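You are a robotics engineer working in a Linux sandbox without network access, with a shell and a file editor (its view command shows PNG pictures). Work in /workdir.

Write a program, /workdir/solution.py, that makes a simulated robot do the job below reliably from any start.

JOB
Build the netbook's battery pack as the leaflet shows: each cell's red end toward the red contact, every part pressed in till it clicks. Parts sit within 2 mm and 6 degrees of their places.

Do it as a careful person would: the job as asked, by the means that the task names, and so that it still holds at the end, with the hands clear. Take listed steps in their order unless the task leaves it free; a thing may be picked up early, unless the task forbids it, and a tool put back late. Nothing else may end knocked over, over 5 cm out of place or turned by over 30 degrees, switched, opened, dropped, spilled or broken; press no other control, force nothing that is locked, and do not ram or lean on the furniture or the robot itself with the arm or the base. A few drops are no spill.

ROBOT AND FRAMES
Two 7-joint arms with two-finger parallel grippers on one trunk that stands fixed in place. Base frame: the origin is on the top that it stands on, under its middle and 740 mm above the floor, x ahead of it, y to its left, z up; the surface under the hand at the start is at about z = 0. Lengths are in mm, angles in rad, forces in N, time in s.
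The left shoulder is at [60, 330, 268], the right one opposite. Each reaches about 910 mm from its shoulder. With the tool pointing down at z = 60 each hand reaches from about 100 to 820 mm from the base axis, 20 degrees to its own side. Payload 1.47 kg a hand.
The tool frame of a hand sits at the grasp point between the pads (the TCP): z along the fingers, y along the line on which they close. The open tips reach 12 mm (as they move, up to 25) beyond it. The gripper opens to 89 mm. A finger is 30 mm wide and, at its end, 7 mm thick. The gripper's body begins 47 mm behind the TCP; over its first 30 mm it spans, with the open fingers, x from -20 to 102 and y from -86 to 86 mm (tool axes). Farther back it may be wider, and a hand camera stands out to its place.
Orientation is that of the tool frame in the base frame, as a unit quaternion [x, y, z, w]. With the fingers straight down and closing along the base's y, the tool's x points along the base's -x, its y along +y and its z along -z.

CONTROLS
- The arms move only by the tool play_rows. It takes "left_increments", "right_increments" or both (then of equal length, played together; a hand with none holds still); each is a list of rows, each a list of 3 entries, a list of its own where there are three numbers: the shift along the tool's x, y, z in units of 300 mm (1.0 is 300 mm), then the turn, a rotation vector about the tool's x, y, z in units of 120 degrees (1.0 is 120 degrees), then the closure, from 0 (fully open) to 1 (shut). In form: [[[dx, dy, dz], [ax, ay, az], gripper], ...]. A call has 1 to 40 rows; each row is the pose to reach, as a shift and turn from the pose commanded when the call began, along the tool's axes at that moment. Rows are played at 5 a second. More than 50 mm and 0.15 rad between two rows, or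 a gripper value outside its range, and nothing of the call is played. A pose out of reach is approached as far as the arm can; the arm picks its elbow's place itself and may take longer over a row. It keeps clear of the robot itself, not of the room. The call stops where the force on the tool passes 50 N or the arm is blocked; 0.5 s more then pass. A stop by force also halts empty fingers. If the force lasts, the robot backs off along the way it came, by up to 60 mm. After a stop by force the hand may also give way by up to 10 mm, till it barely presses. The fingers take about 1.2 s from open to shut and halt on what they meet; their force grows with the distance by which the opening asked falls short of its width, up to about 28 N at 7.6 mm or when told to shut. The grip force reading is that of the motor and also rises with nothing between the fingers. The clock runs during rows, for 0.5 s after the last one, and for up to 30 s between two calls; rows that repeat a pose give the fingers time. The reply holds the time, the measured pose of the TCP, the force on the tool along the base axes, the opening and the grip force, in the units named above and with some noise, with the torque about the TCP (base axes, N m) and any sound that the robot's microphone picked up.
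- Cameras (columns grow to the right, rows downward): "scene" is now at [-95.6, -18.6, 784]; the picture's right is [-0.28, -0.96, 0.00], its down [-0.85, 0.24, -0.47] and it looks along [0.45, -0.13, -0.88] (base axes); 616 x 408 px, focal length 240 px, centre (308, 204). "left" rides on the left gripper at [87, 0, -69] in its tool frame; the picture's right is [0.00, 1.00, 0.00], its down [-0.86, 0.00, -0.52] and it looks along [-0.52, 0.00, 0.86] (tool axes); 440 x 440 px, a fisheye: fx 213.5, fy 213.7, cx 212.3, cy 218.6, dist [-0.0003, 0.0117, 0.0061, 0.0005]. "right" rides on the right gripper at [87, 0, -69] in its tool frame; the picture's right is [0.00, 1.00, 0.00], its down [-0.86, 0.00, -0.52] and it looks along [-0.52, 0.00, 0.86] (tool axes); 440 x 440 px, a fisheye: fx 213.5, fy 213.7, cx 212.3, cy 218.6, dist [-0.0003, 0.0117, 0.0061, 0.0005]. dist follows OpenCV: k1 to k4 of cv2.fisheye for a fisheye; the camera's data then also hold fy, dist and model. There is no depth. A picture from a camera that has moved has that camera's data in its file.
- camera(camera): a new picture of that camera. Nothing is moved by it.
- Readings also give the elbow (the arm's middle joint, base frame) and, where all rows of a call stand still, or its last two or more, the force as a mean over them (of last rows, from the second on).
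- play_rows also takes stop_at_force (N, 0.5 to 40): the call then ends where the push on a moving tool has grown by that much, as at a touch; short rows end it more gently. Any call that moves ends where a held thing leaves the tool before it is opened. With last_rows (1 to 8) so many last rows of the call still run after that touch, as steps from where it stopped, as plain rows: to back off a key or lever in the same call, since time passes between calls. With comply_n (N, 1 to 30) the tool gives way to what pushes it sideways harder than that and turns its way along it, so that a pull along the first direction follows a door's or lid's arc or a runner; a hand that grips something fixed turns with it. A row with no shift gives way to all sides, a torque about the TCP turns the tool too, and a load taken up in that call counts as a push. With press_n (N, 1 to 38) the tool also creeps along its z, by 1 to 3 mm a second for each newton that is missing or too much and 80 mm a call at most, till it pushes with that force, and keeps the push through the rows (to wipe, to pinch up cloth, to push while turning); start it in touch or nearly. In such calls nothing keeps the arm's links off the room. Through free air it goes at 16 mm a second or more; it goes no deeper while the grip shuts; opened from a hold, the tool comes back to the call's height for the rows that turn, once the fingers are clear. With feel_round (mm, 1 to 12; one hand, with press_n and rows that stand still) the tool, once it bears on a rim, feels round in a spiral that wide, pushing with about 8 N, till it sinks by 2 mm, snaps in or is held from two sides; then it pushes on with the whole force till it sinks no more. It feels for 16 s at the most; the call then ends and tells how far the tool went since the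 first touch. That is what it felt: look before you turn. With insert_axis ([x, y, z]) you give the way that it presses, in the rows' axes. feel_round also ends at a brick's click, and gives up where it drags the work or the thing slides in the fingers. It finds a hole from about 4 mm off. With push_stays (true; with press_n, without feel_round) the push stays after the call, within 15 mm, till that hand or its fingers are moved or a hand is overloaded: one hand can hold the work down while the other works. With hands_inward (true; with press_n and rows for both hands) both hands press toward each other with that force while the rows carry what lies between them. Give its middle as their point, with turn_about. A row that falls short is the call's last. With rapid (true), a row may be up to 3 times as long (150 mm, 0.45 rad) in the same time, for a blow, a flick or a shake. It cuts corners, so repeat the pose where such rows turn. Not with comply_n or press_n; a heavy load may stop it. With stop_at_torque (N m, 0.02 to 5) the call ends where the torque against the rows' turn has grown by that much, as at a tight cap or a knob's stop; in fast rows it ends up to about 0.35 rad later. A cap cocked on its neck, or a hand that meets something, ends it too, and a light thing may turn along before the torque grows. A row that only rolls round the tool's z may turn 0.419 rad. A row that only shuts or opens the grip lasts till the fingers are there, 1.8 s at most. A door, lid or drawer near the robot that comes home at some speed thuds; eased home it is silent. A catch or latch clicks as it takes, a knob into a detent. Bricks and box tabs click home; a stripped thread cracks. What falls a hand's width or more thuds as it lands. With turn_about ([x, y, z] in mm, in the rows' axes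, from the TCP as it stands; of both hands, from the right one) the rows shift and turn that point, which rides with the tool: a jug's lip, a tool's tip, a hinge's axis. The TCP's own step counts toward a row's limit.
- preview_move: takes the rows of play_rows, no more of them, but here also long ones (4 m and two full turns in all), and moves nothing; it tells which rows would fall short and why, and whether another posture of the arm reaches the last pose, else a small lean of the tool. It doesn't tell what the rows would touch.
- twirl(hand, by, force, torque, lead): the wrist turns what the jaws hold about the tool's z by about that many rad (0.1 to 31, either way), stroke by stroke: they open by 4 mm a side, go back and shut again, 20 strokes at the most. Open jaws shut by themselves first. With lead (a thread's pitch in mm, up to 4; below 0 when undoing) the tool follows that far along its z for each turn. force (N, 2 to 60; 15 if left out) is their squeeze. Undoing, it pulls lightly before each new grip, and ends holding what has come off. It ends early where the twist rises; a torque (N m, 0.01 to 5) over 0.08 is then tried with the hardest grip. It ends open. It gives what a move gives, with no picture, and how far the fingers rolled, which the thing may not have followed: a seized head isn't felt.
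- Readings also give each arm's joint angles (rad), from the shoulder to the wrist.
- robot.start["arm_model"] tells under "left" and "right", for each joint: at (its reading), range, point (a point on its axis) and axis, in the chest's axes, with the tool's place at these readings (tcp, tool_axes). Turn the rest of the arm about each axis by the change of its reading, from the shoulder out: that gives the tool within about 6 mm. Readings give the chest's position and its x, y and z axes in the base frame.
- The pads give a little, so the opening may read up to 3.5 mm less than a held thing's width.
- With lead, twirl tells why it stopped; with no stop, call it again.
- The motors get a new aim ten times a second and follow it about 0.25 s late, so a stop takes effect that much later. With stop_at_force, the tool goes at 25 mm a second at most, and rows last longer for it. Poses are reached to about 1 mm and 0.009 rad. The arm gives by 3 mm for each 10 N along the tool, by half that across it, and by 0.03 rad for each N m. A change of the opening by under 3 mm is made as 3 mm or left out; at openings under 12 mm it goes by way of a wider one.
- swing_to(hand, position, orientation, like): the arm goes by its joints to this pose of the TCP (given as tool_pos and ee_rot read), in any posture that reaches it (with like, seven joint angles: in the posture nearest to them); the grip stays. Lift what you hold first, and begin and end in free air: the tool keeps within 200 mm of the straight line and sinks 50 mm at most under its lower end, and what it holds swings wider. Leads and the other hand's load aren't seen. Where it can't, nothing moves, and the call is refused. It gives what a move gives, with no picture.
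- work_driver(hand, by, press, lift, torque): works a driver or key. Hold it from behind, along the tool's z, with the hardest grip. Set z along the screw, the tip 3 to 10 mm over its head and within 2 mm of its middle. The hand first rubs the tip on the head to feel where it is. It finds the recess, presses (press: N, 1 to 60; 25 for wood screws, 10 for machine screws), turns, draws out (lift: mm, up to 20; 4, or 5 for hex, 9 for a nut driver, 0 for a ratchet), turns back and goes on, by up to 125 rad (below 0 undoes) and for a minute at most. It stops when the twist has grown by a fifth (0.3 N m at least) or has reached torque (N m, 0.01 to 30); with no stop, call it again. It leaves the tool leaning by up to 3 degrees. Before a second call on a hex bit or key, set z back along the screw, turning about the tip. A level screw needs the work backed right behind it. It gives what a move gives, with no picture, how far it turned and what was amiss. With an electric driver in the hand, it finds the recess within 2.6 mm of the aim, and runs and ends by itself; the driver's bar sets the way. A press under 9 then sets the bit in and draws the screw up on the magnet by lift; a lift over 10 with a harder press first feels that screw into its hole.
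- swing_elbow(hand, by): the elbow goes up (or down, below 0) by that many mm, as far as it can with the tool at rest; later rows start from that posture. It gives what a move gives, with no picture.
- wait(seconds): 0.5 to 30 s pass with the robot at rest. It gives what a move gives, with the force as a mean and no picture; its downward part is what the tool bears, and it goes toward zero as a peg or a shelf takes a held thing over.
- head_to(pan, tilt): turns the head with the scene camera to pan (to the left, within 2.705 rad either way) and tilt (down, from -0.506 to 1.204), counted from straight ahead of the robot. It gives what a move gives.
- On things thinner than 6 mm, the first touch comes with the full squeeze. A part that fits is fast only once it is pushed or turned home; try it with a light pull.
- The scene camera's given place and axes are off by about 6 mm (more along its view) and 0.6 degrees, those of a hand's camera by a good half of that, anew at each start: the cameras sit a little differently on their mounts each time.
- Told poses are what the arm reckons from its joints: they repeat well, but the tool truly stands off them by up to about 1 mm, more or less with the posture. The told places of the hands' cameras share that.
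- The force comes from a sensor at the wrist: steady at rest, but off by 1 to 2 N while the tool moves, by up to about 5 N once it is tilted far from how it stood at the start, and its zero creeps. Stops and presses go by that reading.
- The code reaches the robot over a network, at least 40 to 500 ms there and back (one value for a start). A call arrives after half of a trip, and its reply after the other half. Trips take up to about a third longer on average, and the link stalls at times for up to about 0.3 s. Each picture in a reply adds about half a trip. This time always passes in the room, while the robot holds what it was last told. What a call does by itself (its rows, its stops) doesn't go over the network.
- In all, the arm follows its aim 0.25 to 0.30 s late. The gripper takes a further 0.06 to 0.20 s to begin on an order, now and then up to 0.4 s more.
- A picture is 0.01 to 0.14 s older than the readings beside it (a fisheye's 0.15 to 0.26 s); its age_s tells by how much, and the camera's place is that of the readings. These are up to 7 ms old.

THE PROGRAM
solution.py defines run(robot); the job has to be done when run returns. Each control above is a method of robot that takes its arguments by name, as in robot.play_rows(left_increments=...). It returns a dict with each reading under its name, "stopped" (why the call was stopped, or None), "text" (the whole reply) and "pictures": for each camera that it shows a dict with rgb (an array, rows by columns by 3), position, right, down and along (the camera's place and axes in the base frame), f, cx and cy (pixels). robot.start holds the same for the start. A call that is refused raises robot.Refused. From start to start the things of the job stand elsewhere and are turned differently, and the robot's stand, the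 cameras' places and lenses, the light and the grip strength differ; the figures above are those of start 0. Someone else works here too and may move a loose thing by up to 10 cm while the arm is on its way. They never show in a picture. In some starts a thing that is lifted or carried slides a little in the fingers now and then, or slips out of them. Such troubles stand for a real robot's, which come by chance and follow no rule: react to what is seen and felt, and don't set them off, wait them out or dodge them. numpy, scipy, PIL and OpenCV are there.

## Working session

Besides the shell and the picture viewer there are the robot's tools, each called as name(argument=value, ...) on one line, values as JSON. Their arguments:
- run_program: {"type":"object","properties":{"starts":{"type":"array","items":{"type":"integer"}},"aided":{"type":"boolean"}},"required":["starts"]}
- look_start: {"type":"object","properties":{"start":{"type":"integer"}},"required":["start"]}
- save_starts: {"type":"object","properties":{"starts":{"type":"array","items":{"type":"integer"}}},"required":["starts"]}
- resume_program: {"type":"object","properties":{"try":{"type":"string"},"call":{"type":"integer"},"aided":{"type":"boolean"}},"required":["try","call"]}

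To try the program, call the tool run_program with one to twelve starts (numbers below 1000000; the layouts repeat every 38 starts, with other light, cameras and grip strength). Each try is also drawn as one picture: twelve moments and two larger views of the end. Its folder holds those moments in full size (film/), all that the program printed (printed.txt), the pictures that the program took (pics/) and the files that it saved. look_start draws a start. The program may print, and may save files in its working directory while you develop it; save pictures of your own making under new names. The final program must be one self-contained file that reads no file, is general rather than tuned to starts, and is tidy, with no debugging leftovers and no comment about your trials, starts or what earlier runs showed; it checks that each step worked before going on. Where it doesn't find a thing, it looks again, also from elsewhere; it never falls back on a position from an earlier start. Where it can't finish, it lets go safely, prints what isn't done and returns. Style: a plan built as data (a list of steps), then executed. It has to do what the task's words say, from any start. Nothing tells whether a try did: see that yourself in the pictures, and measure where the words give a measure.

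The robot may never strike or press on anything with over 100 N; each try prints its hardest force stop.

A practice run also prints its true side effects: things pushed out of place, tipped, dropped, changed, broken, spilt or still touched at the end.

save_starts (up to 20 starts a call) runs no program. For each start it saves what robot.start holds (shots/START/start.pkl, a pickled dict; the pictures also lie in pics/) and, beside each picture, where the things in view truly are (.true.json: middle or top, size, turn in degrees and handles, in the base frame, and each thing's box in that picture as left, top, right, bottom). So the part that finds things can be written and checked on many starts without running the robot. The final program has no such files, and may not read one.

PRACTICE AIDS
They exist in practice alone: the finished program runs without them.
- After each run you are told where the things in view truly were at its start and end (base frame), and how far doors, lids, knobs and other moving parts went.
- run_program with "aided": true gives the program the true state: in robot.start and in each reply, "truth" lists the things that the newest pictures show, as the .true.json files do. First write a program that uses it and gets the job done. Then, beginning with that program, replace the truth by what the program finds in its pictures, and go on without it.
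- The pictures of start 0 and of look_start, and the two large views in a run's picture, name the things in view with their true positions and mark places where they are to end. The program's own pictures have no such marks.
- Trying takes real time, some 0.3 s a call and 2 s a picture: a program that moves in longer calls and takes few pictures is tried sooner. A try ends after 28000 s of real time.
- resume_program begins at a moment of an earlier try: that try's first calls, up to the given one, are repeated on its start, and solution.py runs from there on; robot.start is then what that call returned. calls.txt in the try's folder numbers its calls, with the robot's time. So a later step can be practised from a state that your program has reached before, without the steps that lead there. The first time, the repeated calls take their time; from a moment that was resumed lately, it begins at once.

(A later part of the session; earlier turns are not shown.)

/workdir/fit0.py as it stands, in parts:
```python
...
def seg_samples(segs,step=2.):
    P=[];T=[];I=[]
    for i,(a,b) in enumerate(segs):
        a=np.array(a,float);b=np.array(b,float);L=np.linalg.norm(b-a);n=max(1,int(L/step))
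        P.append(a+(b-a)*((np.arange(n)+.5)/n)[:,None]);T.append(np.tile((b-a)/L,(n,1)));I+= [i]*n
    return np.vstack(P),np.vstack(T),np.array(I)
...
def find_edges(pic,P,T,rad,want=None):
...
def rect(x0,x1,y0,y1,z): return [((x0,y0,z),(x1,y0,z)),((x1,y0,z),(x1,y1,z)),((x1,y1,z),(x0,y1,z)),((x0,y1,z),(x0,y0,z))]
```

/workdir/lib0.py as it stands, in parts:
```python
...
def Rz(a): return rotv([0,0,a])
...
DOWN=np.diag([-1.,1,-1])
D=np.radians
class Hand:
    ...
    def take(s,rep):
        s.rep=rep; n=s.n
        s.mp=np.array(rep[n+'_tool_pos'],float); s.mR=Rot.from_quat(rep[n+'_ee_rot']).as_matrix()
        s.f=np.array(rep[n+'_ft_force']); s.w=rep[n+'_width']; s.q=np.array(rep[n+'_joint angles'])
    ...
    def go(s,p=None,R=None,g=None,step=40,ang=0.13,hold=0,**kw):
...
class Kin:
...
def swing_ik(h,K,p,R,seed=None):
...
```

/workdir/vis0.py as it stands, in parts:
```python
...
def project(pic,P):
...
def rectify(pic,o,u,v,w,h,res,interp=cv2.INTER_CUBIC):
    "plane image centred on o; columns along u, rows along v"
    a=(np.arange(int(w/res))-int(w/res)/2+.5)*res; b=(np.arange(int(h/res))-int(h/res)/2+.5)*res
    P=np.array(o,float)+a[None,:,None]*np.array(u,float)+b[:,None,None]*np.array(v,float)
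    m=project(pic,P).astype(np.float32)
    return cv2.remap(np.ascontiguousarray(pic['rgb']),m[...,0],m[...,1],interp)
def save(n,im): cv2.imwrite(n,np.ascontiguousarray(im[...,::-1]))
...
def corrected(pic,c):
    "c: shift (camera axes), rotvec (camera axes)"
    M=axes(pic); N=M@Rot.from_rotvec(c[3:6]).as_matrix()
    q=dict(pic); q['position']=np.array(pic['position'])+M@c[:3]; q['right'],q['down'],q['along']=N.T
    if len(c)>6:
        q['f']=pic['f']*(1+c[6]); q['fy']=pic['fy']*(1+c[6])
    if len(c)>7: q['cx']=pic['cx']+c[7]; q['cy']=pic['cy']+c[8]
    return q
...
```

View /workdir/pics/a.png

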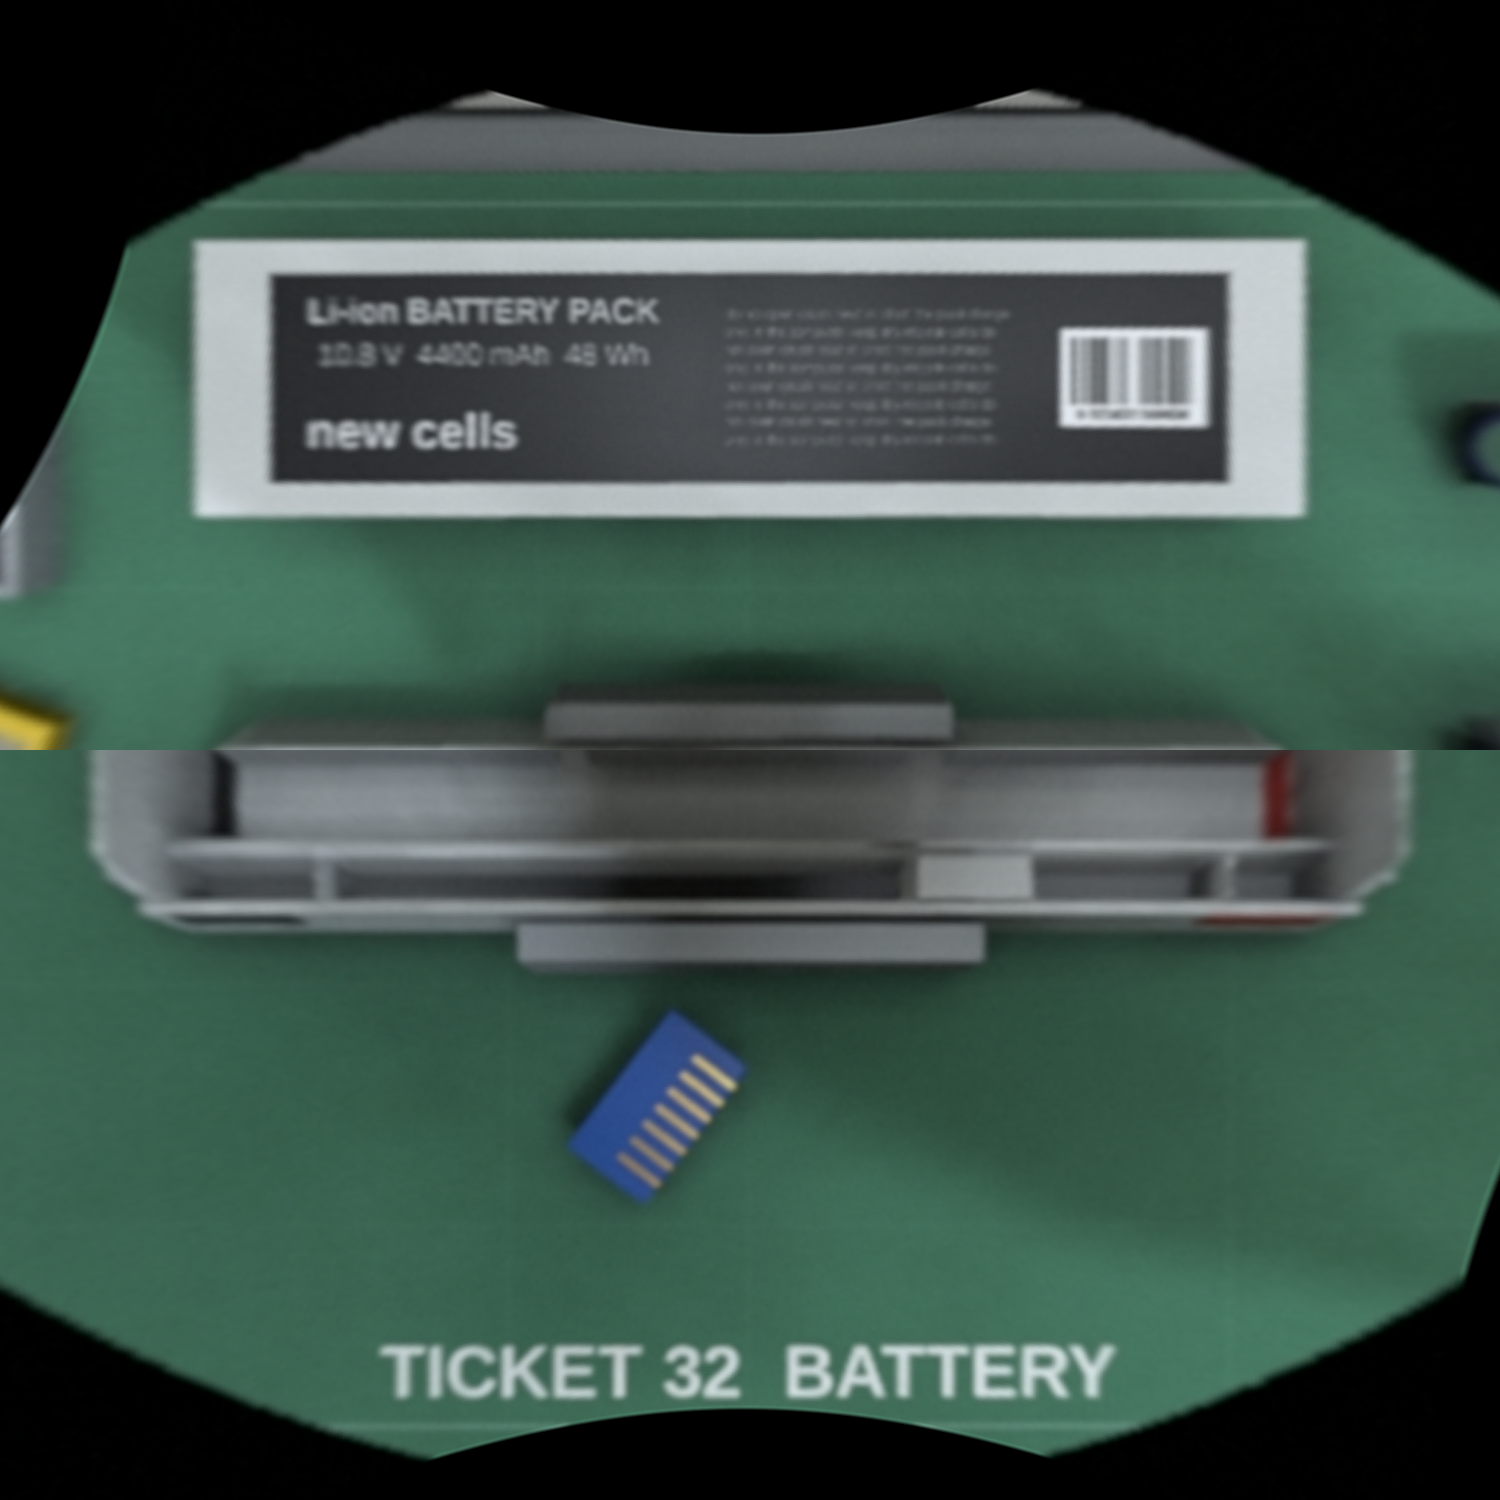

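View /workdir/pics/b.png

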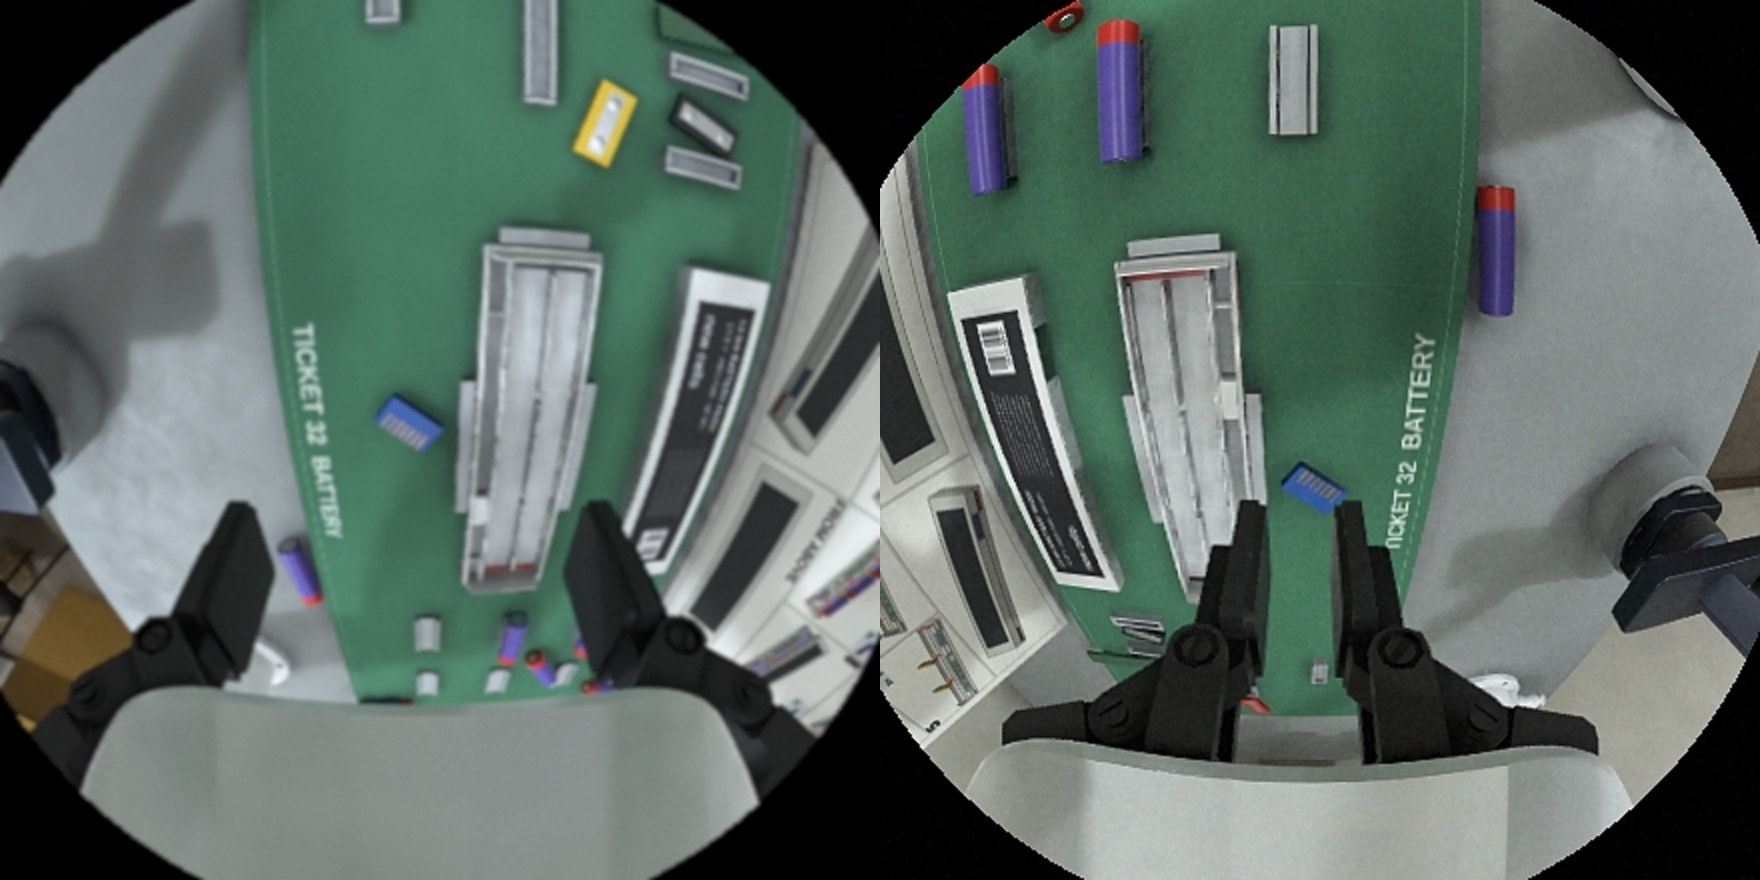

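```bash
cd /workdir; cat >> fit0.py <<'E'
def box_edges(b):
    (x0,x1),(y0,y1),(z0,z1)=b
    E=rect(x0,x1,y0,y1,z1)+rect(x0,x1,y0,y1,z0)
    return E+[((x,y,z0),(x,y,z1)) for x in (x0,x1) for y in (y0,y1)]
def hidden(P,cam,boxes,eps=.15):
    B=np.array(boxes,float); lo=B[:,:,0]+eps; hi=B[:,:,1]-eps
    d=cam-P; d=np.where(abs(d)<1e-9,1e-9,d)
    t0=(lo[None]-P[:,None])/d[:,None]; t1=(hi[None]-P[:,None])/d[:,None]
    a=np.minimum(t0,t1).max(2); b=np.maximum(t0,t1).min(2)
    return ((a<b)&(b>0)&(a<1)).any(1)
def solve(views,par,free,model,prior,rads=(6,4,2.5,2),thr=12,verbose=True):
    "views: (hand,pic); par: dict; model(par)->segs,boxes"
    for rad in rads:
        segs,boxes=model(par)
        A=np.array(segs,float); L=np.linalg.norm(A[:,1]-A[:,0],axis=1)
        I=np.concatenate([[i]*max(1,int(l/3)) for i,l in enumerate(L)]); F=np.concatenate([(np.arange(max(1,int(l/3)))+.5)/max(1,int(l/3)) for l in L])
        F=(F*(L[I]-2)+1)/L[I]
        pts=lambda A:A[I,0]+(A[I,1]-A[I,0])*F[:,None]
        P=pts(A);T=(A[I,1]-A[I,0])/L[I,None]
        cal=lambda par,h:np.array([par[f'{h}{i}'] for i in range(7)])
        obs=[]
        for h,pic in views:
            pc=corrected(pic,cal(par,h)); m=np.where(~hidden(P,pc['position'],boxes))[0]
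            uv,n,s=find_edges(pc,P[m],T[m],rad); ok=s>thr
            obs.append((m[ok],uv[ok],n[ok]))
        def res(x):
            p=dict(par); p.update(zip(free,x)); P=pts(np.array(model(p)[0],float))
            r=[((project(corrected(pic,cal(p,h)),P[m])-uv)*n).sum(1) for (h,pic),(m,uv,n) in zip(views,obs)]
            return np.concatenate(r+[[(p[k]-v)/s*.3 for k,(v,s) in prior.items()]])
        r=least_squares(res,[par[k] for k in free],loss='cauchy',f_scale=.4,x_scale='jac',max_nfev=15)
        par=dict(par); par.update(zip(free,r.x))
        if verbose: print(rad,len(r.fun),np.median(abs(r.fun)).round(3))
    k=0;per=[]
    for m,uv,n in obs: per.append(round(float(np.median(abs(r.fun[k:k+len(m)]))),2) if len(m) else None); k+=len(m)
    if verbose: print(per)
    return par
def overlay(pic,segs,boxes,s=3):
    im=cv2.resize(pic['rgb'],None,fx=s,fy=s,interpolation=cv2.INTER_CUBIC)
    P,T,I=seg_samples(segs,1.5); P=P[~hidden(P,pic['position'],boxes)]
    for u,v in (project(pic,P)+.5)*s-.5: cv2.circle(im,(int(u*16),int(v*16)),8,(255,0,0),-1,cv2.LINE_AA,4)
    return im
E
cat > calib1.py <<'E'
from fit0 import *
run='runs/008_start2'
views=[(n,pickle.load(open(f'{run}/{n}{k}.pkl','rb'))['pic']) for n in('left','right') for k in range(16)]
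par={f'{h}{i}':0. for h in('left','right') for i in range(7)}
for i,v in enumerate([1.37,-1.07+2.4,2.2-4,-.0097,.0059,.003]): par[f'left{i}']=v
par.update(lx=440,ly=-45,lz=26.3,ll=116,lw=29,al=100,aw=22,az=26.4,bx=340,line=143,nx0=291,nx1=369,nz=20,nl=45)
def model(p):
    x,y=p['lx'],p['ly']
    segs=rect(x-p['lw'],x+p['lw'],y-p['ll'],y+p['ll'],p['lz'])+rect(x-p['aw'],x+p['aw'],y-p['al'],y+p['al'],p['lz']+.3)
    segs+=[((p['bx']+s*150,-200,12),(p['bx']+s*150,100,12)) for s in(-1,1)]
    segs+=[((p['nx0'],y-40,p['nz']),(p['nx0'],y+40,p['nz'])),((p['nx1'],y-40,p['nz']),(p['nx1'],y+40,p['nz']))]
    return segs,[((x-29,x+29),(y-116,y+116),(12,26)),((301,359),(y-116,y+116),(12,25))]
prior={f'{h}{i}':(0,s) for h in('left','right') for i,s in enumerate([4,4,4,.007,.007,.007])}
free=list(prior)+['lx','ly']
par=solve(views,par,free,model,prior,rads=(10,8,5,3))
par=solve(views,par,free+['lz','al','aw','bx','nx0','nx1','nz'],model,prior,rads=(3,2))
print({k:round(float(v),4) for k,v in par.items()})
p2=solve(views,par,free+['lz','al','aw','bx','nx0','nx1','nz','ll','lw','left6','right6'],model,prior,rads=(2,2))
print({k:round(float(v),4) for k,v in p2.items()})
pickle.dump(par,open(f'{run}/par.pkl','wb'))
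E
python3 calib1.py
```

```text
10 3996 0.832
8 3952 0.676
5 3953 0.627
3 3947 0.632
[2.79, 2.09, 2.23, 2.0, 0.46, 0.4, 1.31, 0.35, 0.34, 0.39, 0.65, 0.78, 1.3, 1.03, 0.66, 0.28, 0.17, 0.54, 1.03, 0.42, 2.62, 1.19, 0.83, 1.41, 1.08, 1.49, 1.4, 0.17, 0.31, 0.85, 0.8, 0.36]
3 3938 0.278
2 3868 0.25
[1.11, 1.6, 1.76, 1.62, 2.06, 0.24, 0.86, 0.23, 0.17, 0.24, 0.34, 0.3, 0.42, 0.36, 0.29, 0.09, 0.19, 0.49, 0.14, 0.46, 0.34, 0.28, 0.4, 0.24, 0.19, 0.18, 0.44, 0.23, 0.1, 0.21, 0.09, 0.35]
{'left0': 1.5806, 'left1': 1.5313, 'left2': -2.9985, 'left3': -0.0095, 'left4': 0.0052, 'left5': 0.004, 'left6': 0.0, 'right0': 1.489, 'right1': -2.4584, 'right2': 3.0666, 'right3': 0.0008, 'right4': -0.0017, 'right5': -0.0044, 'right6': 0.0, 'lx': 439.8961, 'ly': -44.96, 'lz': 27.5531, 'll': 116.0, 'lw': 29.0, 'al': 99.879, 'aw': 21.7784, 'az': 26.4, 'bx': 339.8706, 'line': 143.0, 'nx0': 292.5507, 'nx1': 367.6132, 'nz': 21.0921, 'nl': 45.0}
2 3862 0.228
2 3866 0.24
[1.07, 1.48, 1.66, 1.4, 2.03, 0.26, 0.79, 0.26, 0.05, 0.25, 0.31, 0.25, 0.57, 0.45, 0.25, 0.06, 0.19, 0.5, 0.13, 0.52, 0.23, 0.26, 0.25, 0.2, 0.19, 0.18, 0.35, 0.18, 0.08, 0.17, 0.09, 0.3]
{'left0': 1.5694, 'left1': 1.5852, 'left2': -3.8417, 'left3': -0.0107, 'left4': 0.0053, 'left5': 0.004, 'left6': 0.0045, 'right0': 1.529, 'right1': -2.3538, 'right2': 3.0125, 'right3': 0.0006, 'right4': -0.0021, 'right5': -0.0043, 'right6': -0.0003, 'lx': 439.828, 'ly': -45.0186, 'lz': 27.7659, 'll': 115.8129, 'lw': 28.9224, 'al': 99.848, 'aw': 21.7705, 'az': 26.4, 'bx': 339.813, 'line': 143.0, 'nx0': 292.6191, 'nx1': 367.539, 'nz': 21.4236, 'nl': 45.0}
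```

```bash
cd /workdir; cat > show0.py <<'E'
from fit0 import *
run='runs/008_start2'
par=pickle.load(open(f'{run}/par.pkl','rb'))
def get(n,k): return corrected(pickle.load(open(f'{run}/{n}{k}.pkl','rb'))['pic'],np.array([par[f'{n}{i}'] for i in range(7)]))
def ruled(pic,o,u,v,w,h,res,gain=1,org=(330,-45,0),tick=5):
    im=np.clip(rectify(pic,o,u,v,w,h,res).astype(float)*gain,0,255).astype(np.uint8)
    o=np.array(o,float)-org; u=np.array(u); v=np.array(v)
    ku=abs(u).argmax(); kv=abs(v).argmax()
    for a in range(-400,400,1):
        c=((a-o[ku])*u[ku]+w/2)/res-.5; r=((a-o[kv])*v[kv]+h/2)/res-.5
        L=14 if a%tick==0 else 5
        if 0<=c<im.shape[1]:
            cv2.line(im,(round(c),0),(round(c),L),(255,255,0),1); cv2.line(im,(round(c),im.shape[0]-L),(round(c),im.shape[0]),(255,255,0),1)
            if a%10==0: cv2.putText(im,str(a),(round(c)-12,28),0,.45,(255,255,0))
        if 0<=r<im.shape[0]:
            cv2.line(im,(0,round(r)),(L,round(r)),(255,255,0),1); cv2.line(im,(im.shape[1]-L,round(r)),(im.shape[1],round(r)),(255,255,0),1)
            if a%10==0: cv2.putText(im,str(a),(16,round(r)+4),0,.45,(255,255,0))
    return im
E
python3 - <<'E'
from show0 import *
ims=[]
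for k,y in ((0,85),(3,-85),(1,25),(2,-25)):
    p=get('right',k); print(p['position'])
    ims.append(ruled(p,[330,-45+y,24],[0,-1,0],[-1,0,0],88,80,.1,1.2))
save('pics/a.png',np.vstack([np.hstack(ims[:2]),np.hstack(ims[2:])]))
E
```

```text
[305.88100016  56.60195791 123.60901581]
[ 305.67962435 -143.79671527  124.20971202]
[305.18180227  -9.09674801 124.20940867]
[304.88041788 -78.89693537 124.20952092]
```

View /workdir/pics/a.png

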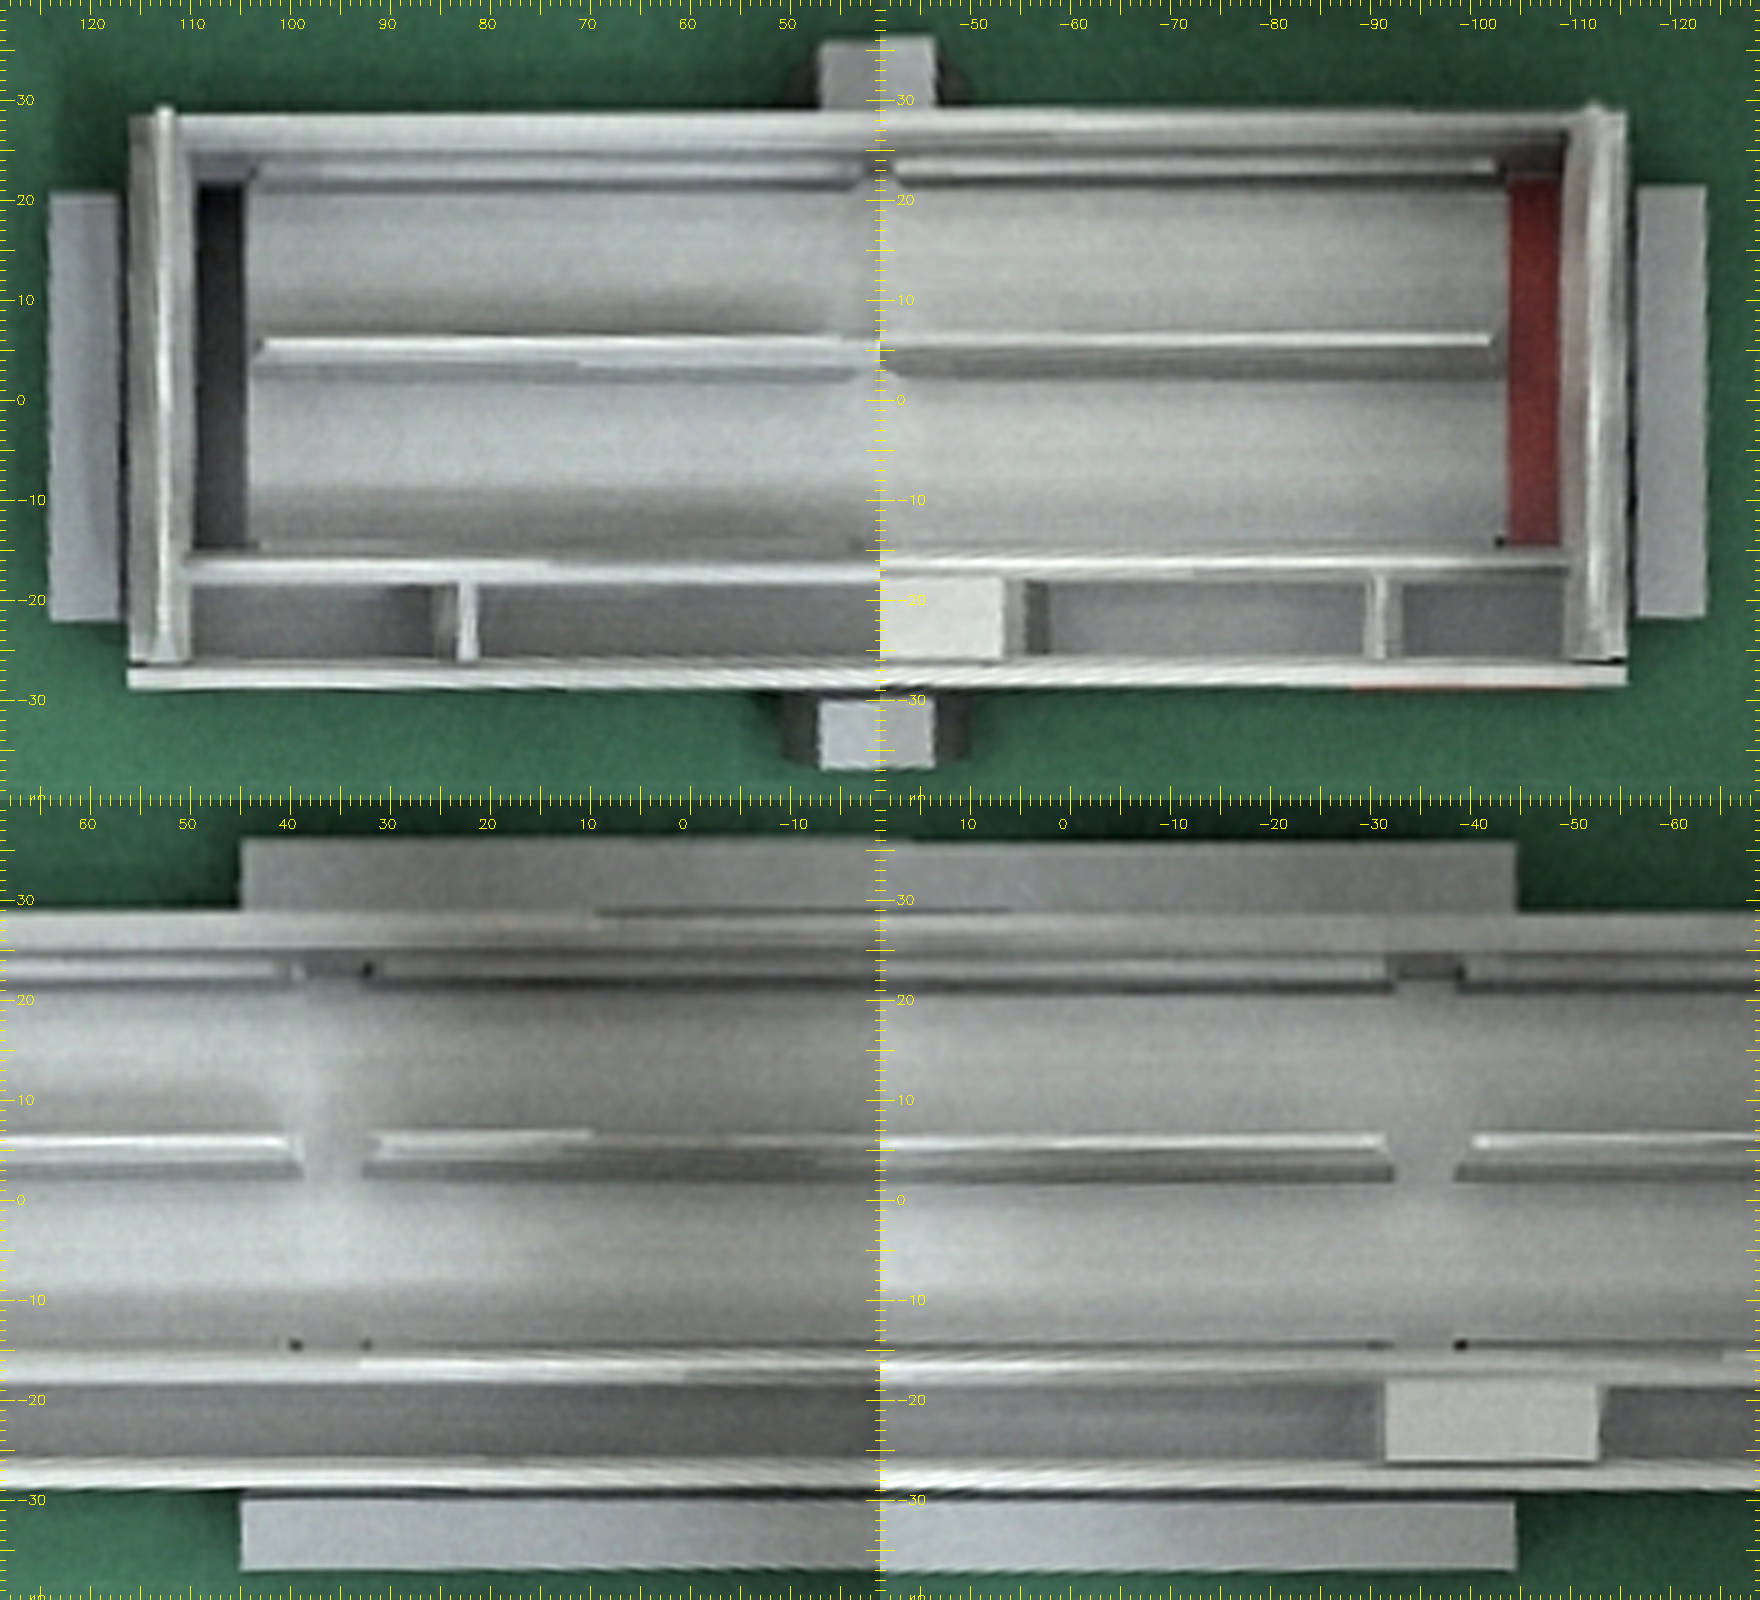

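```bash
cd /workdir; python3 - <<'E'
from show0 import *
ims=[]
for k in range(16): print(k,(get('right',k)['position']-[330,-45,0]).round(1))
ims=[ruled(get('right',1),[330,-45+111,22],[1,0,0],[0,0,-1],80,32,.09,1.3),
ruled(get('right',2),[330,-45-111,22],[-1,0,0],[0,0,-1],80,32,.09,1.3),
ruled(get('right',9),[330,-45+111,22],[1,0,0],[0,0,-1],80,32,.09,1.3),
ruled(get('right',13),[330,-45-111,22],[-1,0,0],[0,0,-1],80,32,.09,1.3)]
a=np.vstack([np.hstack(ims[:2]),np.hstack(ims[2:])])
b=ruled(get('right',4),[330-29,-45,22],[0,-1,0],[0,0,-1],250,40,.1406,1.3)
c=ruled(get('right',15),[330+29,-45,22],[0,1,0],[0,0,-1],250,40,.1406,1.3)
d=ruled(get('right',2),[440-29,-45,22],[0,-1,0],[0,0,-1],250,40,.1406,1.3)
W=min(a.shape[1],b.shape[1]); save('pics/a.png',np.vstack([a[:,:W],b[:,:W],c[:,:W],d[:,:W]]))
E
```

```text
0 [-24.1 101.6 123.6]
1 [-24.8  35.9 124.2]
2 [-25.1 -33.9 124.2]
3 [-24.3 -98.8 124.2]
4 [-69.6   1.9 123.4]
5 [  2.2  70.3 123.7]
6 [   1.8 -139.6  124.3]
7 [  -0.6 -140.6  123.9]
8 [ -0.6 -60.1 124. ]
9 [ -0.8  20.  124.4]
10 [ -0.6  89.7 124. ]
11 [  30.  -102.1  123.9]
12 [ 29.8 -37.1 124.1]
13 [ 30.3  33.1 124.1]
14 [ 30.1  97.9 123.8]
15 [109.8  -2.3 124.4]
```

View /workdir/pics/a.png

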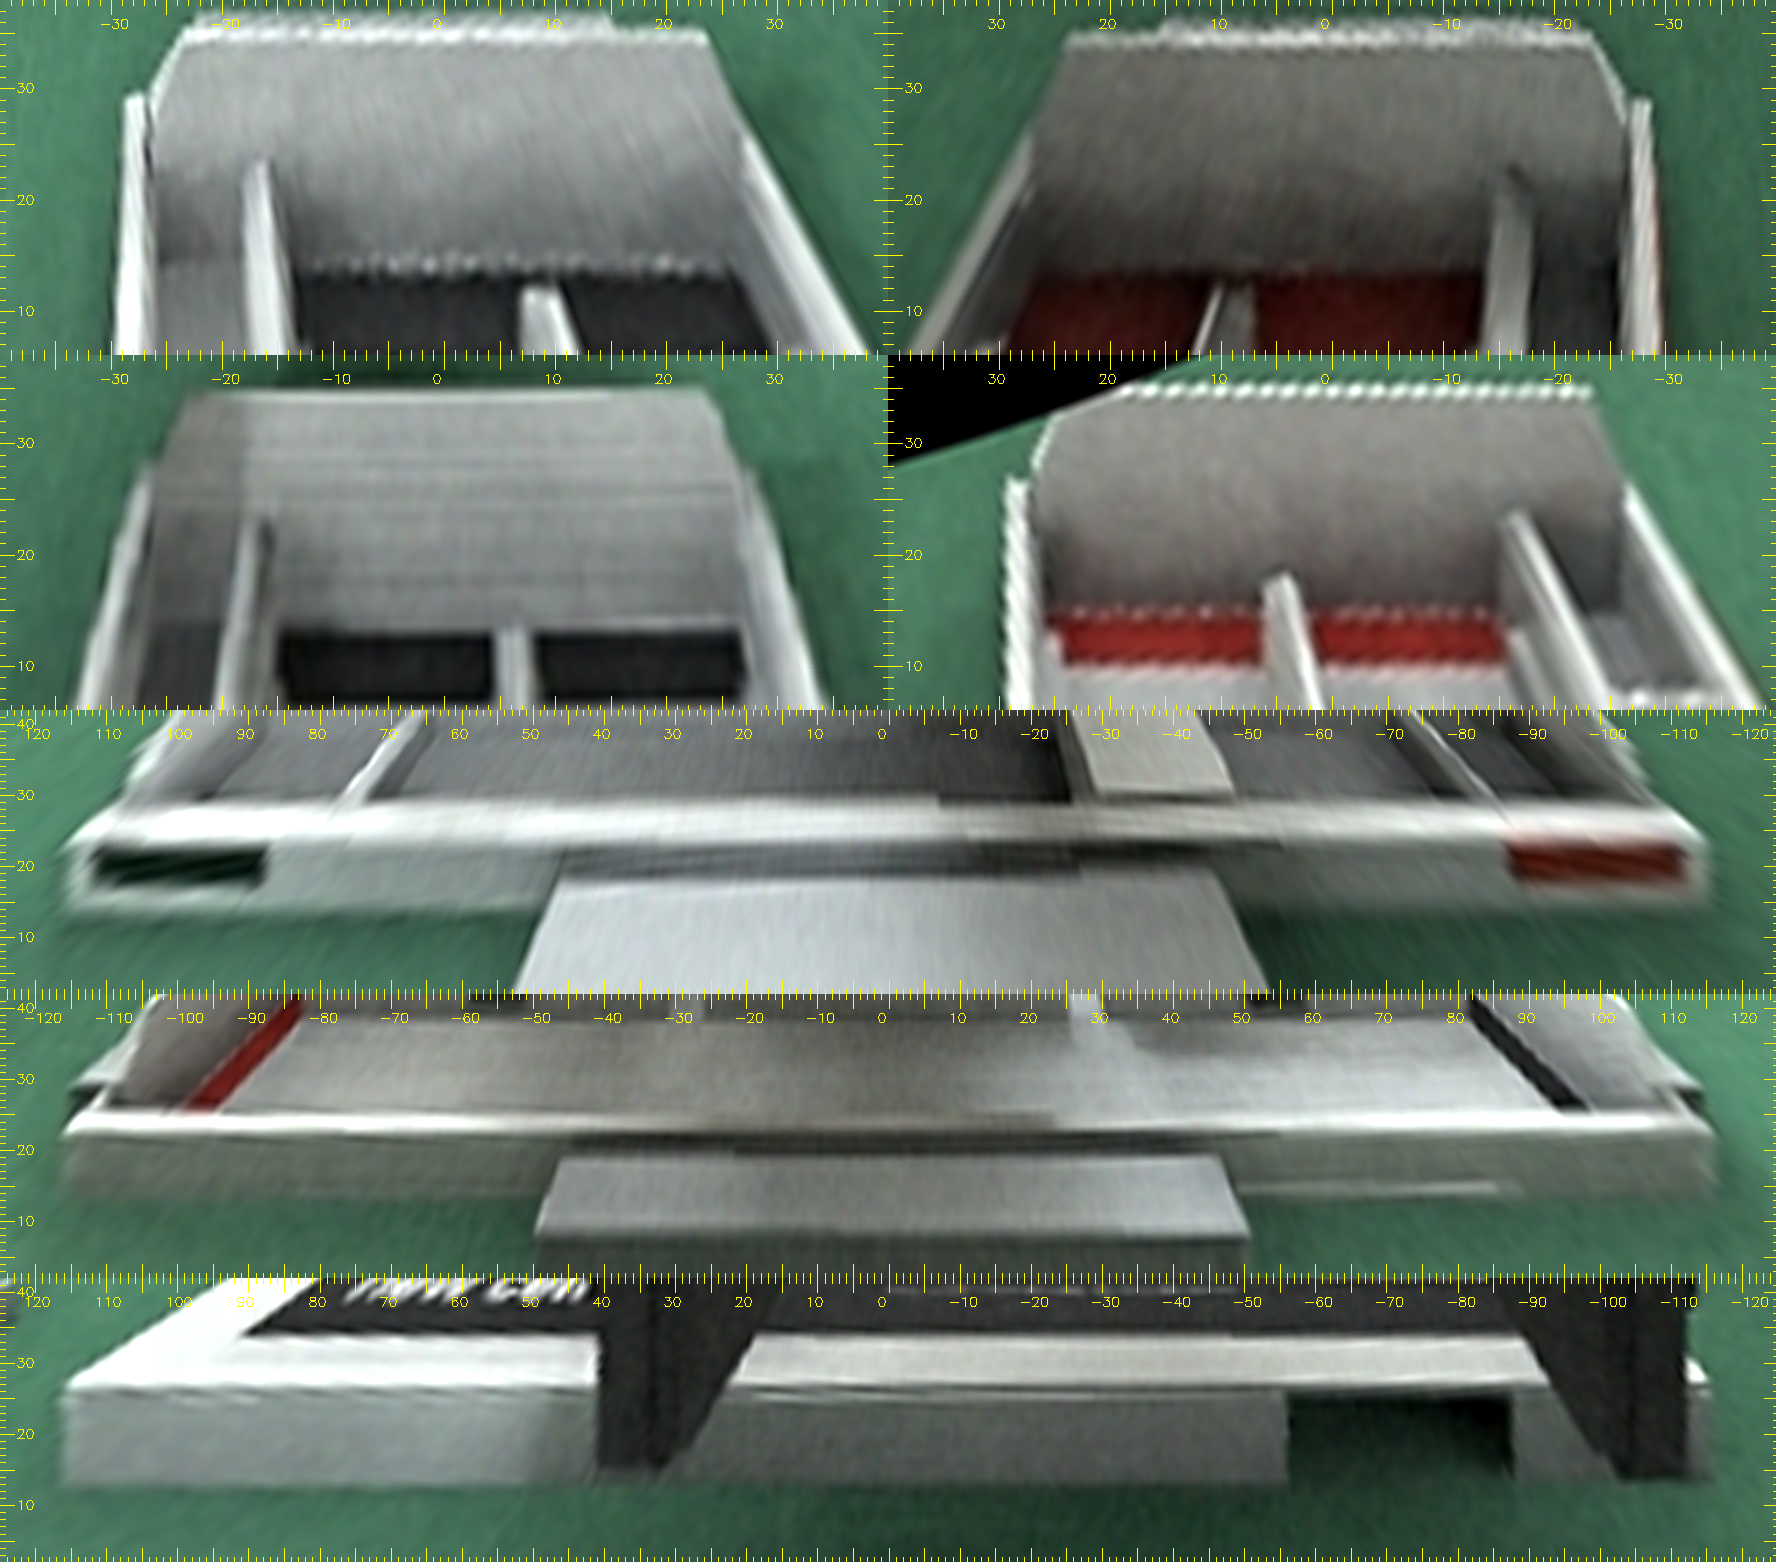

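```bash
cd /workdir
cat > solution.py <<'E'
import sys,time; sys.path.insert(0,'/workdir')
from lib0 import *
np.set_printoptions(suppress=True,linewidth=200)
def tr(rep,name):
    return [(t['centre'],t['yaw'],t['tilt'],t['foot_top_z']) for t in rep.get('truth',[]) if t['name']==name]
def extra(rep):
    return [l for l in rep['text'].split('\n') if not l.startswith(('left_','right_','chest','head','time_s','left joints','right joints'))]
def run(robot):
    H={n:Hand(robot,n) for n in('left','right')}; K={n:Kin(robot.start,n) for n in H}
    L=H['left']
    swing_ik(H['right'],K['right'],[380,-380,250],Rz(D(60))@DOWN)
    R=Rz(D(-90))@DOWN
    swing_ik(L,K['left'],[325,250,100],R)
    def show(tag): print(tag,(L.mp-L.p).round(2),(Rot.from_matrix(L.mR@L.R.T).as_rotvec()*1000).round(0),L.f)
    show('swing')
    for i in range(3): L.go(); show('same')
    for i in range(2): L.take(robot.wait(seconds=1)); show('wait')
    for d in ([.3,0,0],[.3,0,0],[.3,0,0],[0,.3,0],[0,.3,0],[0,-.3,0],[0,-.3,0],[0,0,-.3],[0,0,-.3],[0,0,-10],[0,0,-10],[0,0,-10],[10,0,0],[-10,0,0]):
        L.go(L.p+d); show(d)
    T=np.array([325,250,60.])
    L.go(T,g=.75)
    for i in range(5):
        print('servo',(L.mp-T).round(2),(Rot.from_matrix(L.mR@R.T).as_rotvec()*1000).round(0))
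        L.go(L.p+(T-L.mp),R@L.mR.T@L.R)
    L.go(L.p+[0,0,-8.5]) # tips at 26
    rep=L.go(g=1); rep=L.go(hold=1); print('grip',L.w,rep['left_grip_force'],L.mp,L.f)
    L.pic('held0')
    L.go(L.p+[0,0,40],step=10); print(L.w,L.f)
    L.pic('held1'); print(tr(robot.camera(camera='left'),'protection board'))
    L.go([307.6,30.7,90],step=20,hold=1)
    T=np.array([307.6,30.7,63.])
    L.go(T)
    for i in range(2): L.go(L.p+(T-L.mp),R@L.mR.T@L.R)
    L.pic('held2'); print(L.mp,tr(robot.camera(camera='left'),'protection board'))
    for i in range(22):
        rep=L.go(L.p+[0,0,-1],hold=1); print(L.p[2].round(1),L.mp,L.f,rep['left_wrist_torque'],L.w,extra(rep))
        if L.f[2]>35: break
    print(tr(robot.camera(camera='left'),'protection board'))
    L.go(L.p+[0,0,L.mp[2]-L.p[2]]); 
    L.go(g=.85); L.go(L.p+[0,0,30]); L.pic('after')
E
```

```text
(no output)
```

run_program(starts=[1], aided=true)

```text
start 1: the program ran to its end; ended at 94 s after 67 calls; force stops 0; side effects: none; picture: runs/009_start1/film.png
truly, at the start (base frame, mm): black contact middle [482.0, 209.0, 15.0], turned 8.0 degrees; link contact middle [430.0, 202.0, 15.0], turned 74.0 degrees; link contact middle [348.0, 360.0, 15.0], turned 52.0 degrees; red contact middle [455.0, 377.0, 15.0], turned 49.0 degrees; lithium cell middle [400.0, -201.0, 21.0], turned 109.0 degrees; lithium cell middle [451.0, -364.0, 21.0], turned 119.0 degrees; lithium cell middle [466.0, -189.0, 21.0], turned 108.0 degrees; lithium cell middle [294.0, -324.0, 21.0], turned -112.0 degrees; lithium cell middle [137.0, -42.0, 9.0], turned -30.0 degrees; lithium cell middle [236.0, -309.0, 21.0], turned -78.0 degrees; protection board middle [325.0, 250.0, 25.0], turned -90.0 degrees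; blade connector middle [269.0, -32.0, 15.0], turned 64.0 degrees; battery lid middle [440.0, 5.0, 19.0], turned -90.0 degrees; battery shell middle [330.0, 5.0, 23.0], turned -90.0 degrees; green work board middle [340.0, 5.0, 10.0], turned -90.0 degrees; battery leaflet middle [614.0, 29.0, 133.0], turned -89.0 degrees
truly, at the end (base frame, mm): black contact middle [482.0, 209.0, 15.0], turned 8.0 degrees; link contact middle [430.0, 202.0, 15.0], turned 74.0 degrees; link contact middle [348.0, 360.0, 15.0], turned 52.0 degrees; red contact middle [455.0, 377.0, 15.0], turned 49.0 degrees; lithium cell middle [400.0, -201.0, 21.0], turned 109.0 degrees; lithium cell middle [452.0, -364.0, 21.0], turned 119.0 degrees; lithium cell middle [466.0, -189.0, 21.0], turned 108.0 degrees; lithium cell middle [294.0, -324.0, 21.0], turned -112.0 degrees; lithium cell middle [137.0, -42.0, 9.0], turned -30.0 degrees; lithium cell middle [236.0, -309.0, 21.0], turned -78.0 degrees; protection board middle [307.0, 30.0, 24.0], turned -90.0 degrees; blade connector middle [269.0, -32.0, 15.0], turned 64.0 degrees; battery lid middle [440.0, 5.0, 19.0], turned -90.0 degrees; battery shell middle [330.0, 5.0, 23.0], turned -90.0 degrees; green work board middle [340.0, 5.0, 10.0], turned -90.0 degrees; battery leaflet middle [614.0, 29.0, 133.0], turned -89.0 degrees
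 -1. -3.] [-0.3  0.3  0.1]
[0, -0.3, 0] [ 0.2 -0.1 -0.3] [ 4. -1. -3.] [-0.4  0.3  0.1]
[0, -0.3, 0] [ 0.2  0.2 -0.3] [ 4. -1. -3.] [-0.2  0.2  0.1]
[0, 0, -0.3] [0.2 0.2 0. ] [ 4. -1. -3.] [-0.5  0.3  0. ]
[0, 0, -0.3] [0.2 0.2 0.3] [ 4. -1. -3.] [-0.3  0.4  0. ]
[0, 0, -10] [0.2 0.  0.1] [ 4. -1. -3.] [0.  0.5 0. ]
[0, 0, -10] [-0.2 -0.1  0.4] [ 4. -1. -1.] [-0.3  0.3  0.2]
[0, 0, -10] [-0.4  0.2 -0.1] [ 3.  0. -1.] [-0.3  0.3  0.3]
[10, 0, 0] [0.3 0.7 0.1] [ 3.  0. -1.] [-0.4  0.4  0.3]
[-10, 0, 0] [-0.5 -0.1 -0.1] [ 4. -1. -1.] [-0.4  0.3 -0.2]
servo [ 0.3 -0.1  0. ] [ 4. -1. -1.]
servo [ 0.2 -0.1  0. ] [-6. -0. -3.]
servo [-0.8  0.1  0. ] [ 4. -1.  7.]
servo [ 0.1 -0.1 -0.2] [-6. -0. -3.]
servo [ 0.2  0.  -0.2] [ 4. -1. -3.]
grip 6.8 28.0 [324.8 249.9  51.9] [0.8 0.1 0.1]
6.8 [-0.4  0.4 -0.2]
[([325.0, 250.0, 64.0], -90.0, 0, [55.0, 74.0])]
[307.1  30.9  62.9] [([307.0, 31.0, 36.0], -90.0, 1, [26.0, 45.0])]
61.9 [307.2  30.7  61.8] [-0.1  0.4 -0.1] [-0.05, -0.01, 0.01] 6.8 []
60.9 [307.1  30.9  60.7] [-0.1  0.3 -0.1] [-0.04, -0.02, 0.01] 6.8 []
59.9 [307.   30.9  59.7] [ 0.   0.4 -0.1] [-0.07, -0.01, 0.01] 6.8 []
58.9 [307.   30.8  58.5] [-0.1  0.4  0. ] [-0.05, -0.02, 0.01] 6.8 []
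57.9 [307.2  30.9  57.6] [-0.1  0.3 -0.1] [-0.04, -0.04, 0.0] 6.8 []
56.9 [307.4  30.8  56.9] [0.7 0.1 1. ] [0.02, -0.04, -0.04] 6.8 []
55.9 [307.1  30.9  55.7] [-0.2  0.  -0.2] [-0.04, -0.03, 0.01] 6.8 []
54.9 [307.1  31.   54.8] [-0.2  0.4 -0.1] [-0.06, -0.03, 0.01] 6.8 []
53.9 [307.3  30.8  53.8] [-0.3  0.3  0. ] [-0.06, -0.06, 0.02] 6.8 []
52.9 [307.2  30.9  52.6] [-0.1  0.3  0.1] [-0.05, -0.02, 0.01] 6.8 []
51.9 [307.3  30.7  52.2] [-0.1  0.5  1.9] [-0.03, -0.01, 0.01] 6.8 []
50.9 [307.4  30.6  52.2] [-0.4  0.6  2.8] [0.01, 0.0, 0.01] 6.8 []
49.9 [307.7  30.2  52.1] [-0.6  0.6  4.7] [0.04, 0.02, 0.02] 6.8 []
48.9 [307.7  30.3  51.9] [-0.3  0.1  6.2] [0.04, -0.01, 0.01] 6.8 []
47.9 [307.7  30.3  51. ] [-0.7  2.1  7.3] [0.03, -0.01, 0.02] 6.8 ['heard: snap']
46.9 [307.7  30.1  51. ] [-0.9  1.1  9.2] [0.06, 0.02, 0.03] 6.8 []
45.9 [307.9  30.   51. ] [-1.5  1.8 11.4] [0.08, 0.03, 0.03] 6.8 []
44.9 [308.1  29.8  50.9] [-2.3  2.3 13.7] [0.13, 0.03, 0.03] 6.8 []
43.9 [308.1  29.6  50.8] [-3.   3.4 16.4] [0.14, 0.04, 0.03] 6.8 []
42.9 [308.3  29.6  50.8] [-4.1  4.6 19.5] [0.16, 0.04, 0.01] 6.8 []
41.9 [308.4  29.5  50.7] [-4.8  5.7 22.1] [0.17, 0.07, 0.0] 6.8 []
40.9 [308.4  29.5  50.7] [-5.7  6.7 24.7] [0.19, 0.08, 0.0] 6.8 []
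[([308.0, 29.0, 23.0], -90.0, 0, [14.0, 33.0])]
```

```bash
cd /workdir; head -16 runs/009_start1/printed.txt; python3 - <<'E'
from vis0 import *
ims=[cv2.resize(pickle.load(open(f'runs/009_start1/{k}.pkl','rb'))['pic']['rgb'][60:400,100:330],None,fx=2.5,fy=2.5,interpolation=cv2.INTER_CUBIC) for k in ('held1','held2','after')]
save('pics/a.png',np.hstack(ims))
E
```

```text
right swing [-0.16 -0.52  0.    2.46 -0.    1.2   1.94] [-0.17 -0.52  0.01  2.46  0.01  1.2   1.93] [ 379.9 -380.1  250.1] 6.0
left swing [ 0.29 -0.46 -0.    2.88  0.    0.72  1.86] [ 0.29 -0.46  0.    2.88 -0.    0.72  1.86] [325.1 250.2  99.8] 11.9
swing [ 0.1  0.2 -0.2] [ 4. -1. -3.] [0.  0.1 0. ]
same [0.2 0.1 0. ] [ 4. -1. -3.] [0.  0.1 0.2]
same [0.2 0.1 0. ] [ 4. -1. -3.] [-0.1  0.5 -0.2]
same [0.2 0.1 0. ] [ 4. -1. -3.] [-0.2  0.4  0.1]
wait [0.2 0.1 0. ] [ 4. -1. -3.] [-0.1  0.5  0. ]
wait [0.2 0.1 0. ] [ 4. -1. -3.] [-0.1  0.2  0.1]
[0.3, 0, 0] [-0.1  0.1  0. ] [ 4. -1. -3.] [-0.1  0.4 -0.1]
[0.3, 0, 0] [-0.4  0.1  0. ] [ 4. -1. -3.] [-0.3  0.5  0.1]
[0.3, 0, 0] [ 0.3  0.2 -0.2] [ 4. -1. -3.] [-0.2  0.2  0. ]
[0, 0.3, 0] [ 0.2 -0.1 -0.3] [ 4. -1. -3.] [-0.1  0.3  0. ]
[0, 0.3, 0] [ 0.2 -0.4 -0.3] [ 4. -1. -3.] [-0.3  0.3  0.1]
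[0, -0.3, 0] [ 0.2 -0.1 -0.3] [ 4. -1. -3.] [-0.4  0.3  0.1]
[0, -0.3, 0] [ 0.2  0.2 -0.3] [ 4. -1. -3.] [-0.2  0.2  0.1]
[0, 0, -0.3] [0.2 0.2 0. ] [ 4. -1. -3.] [-0.5  0.3  0. ]
```

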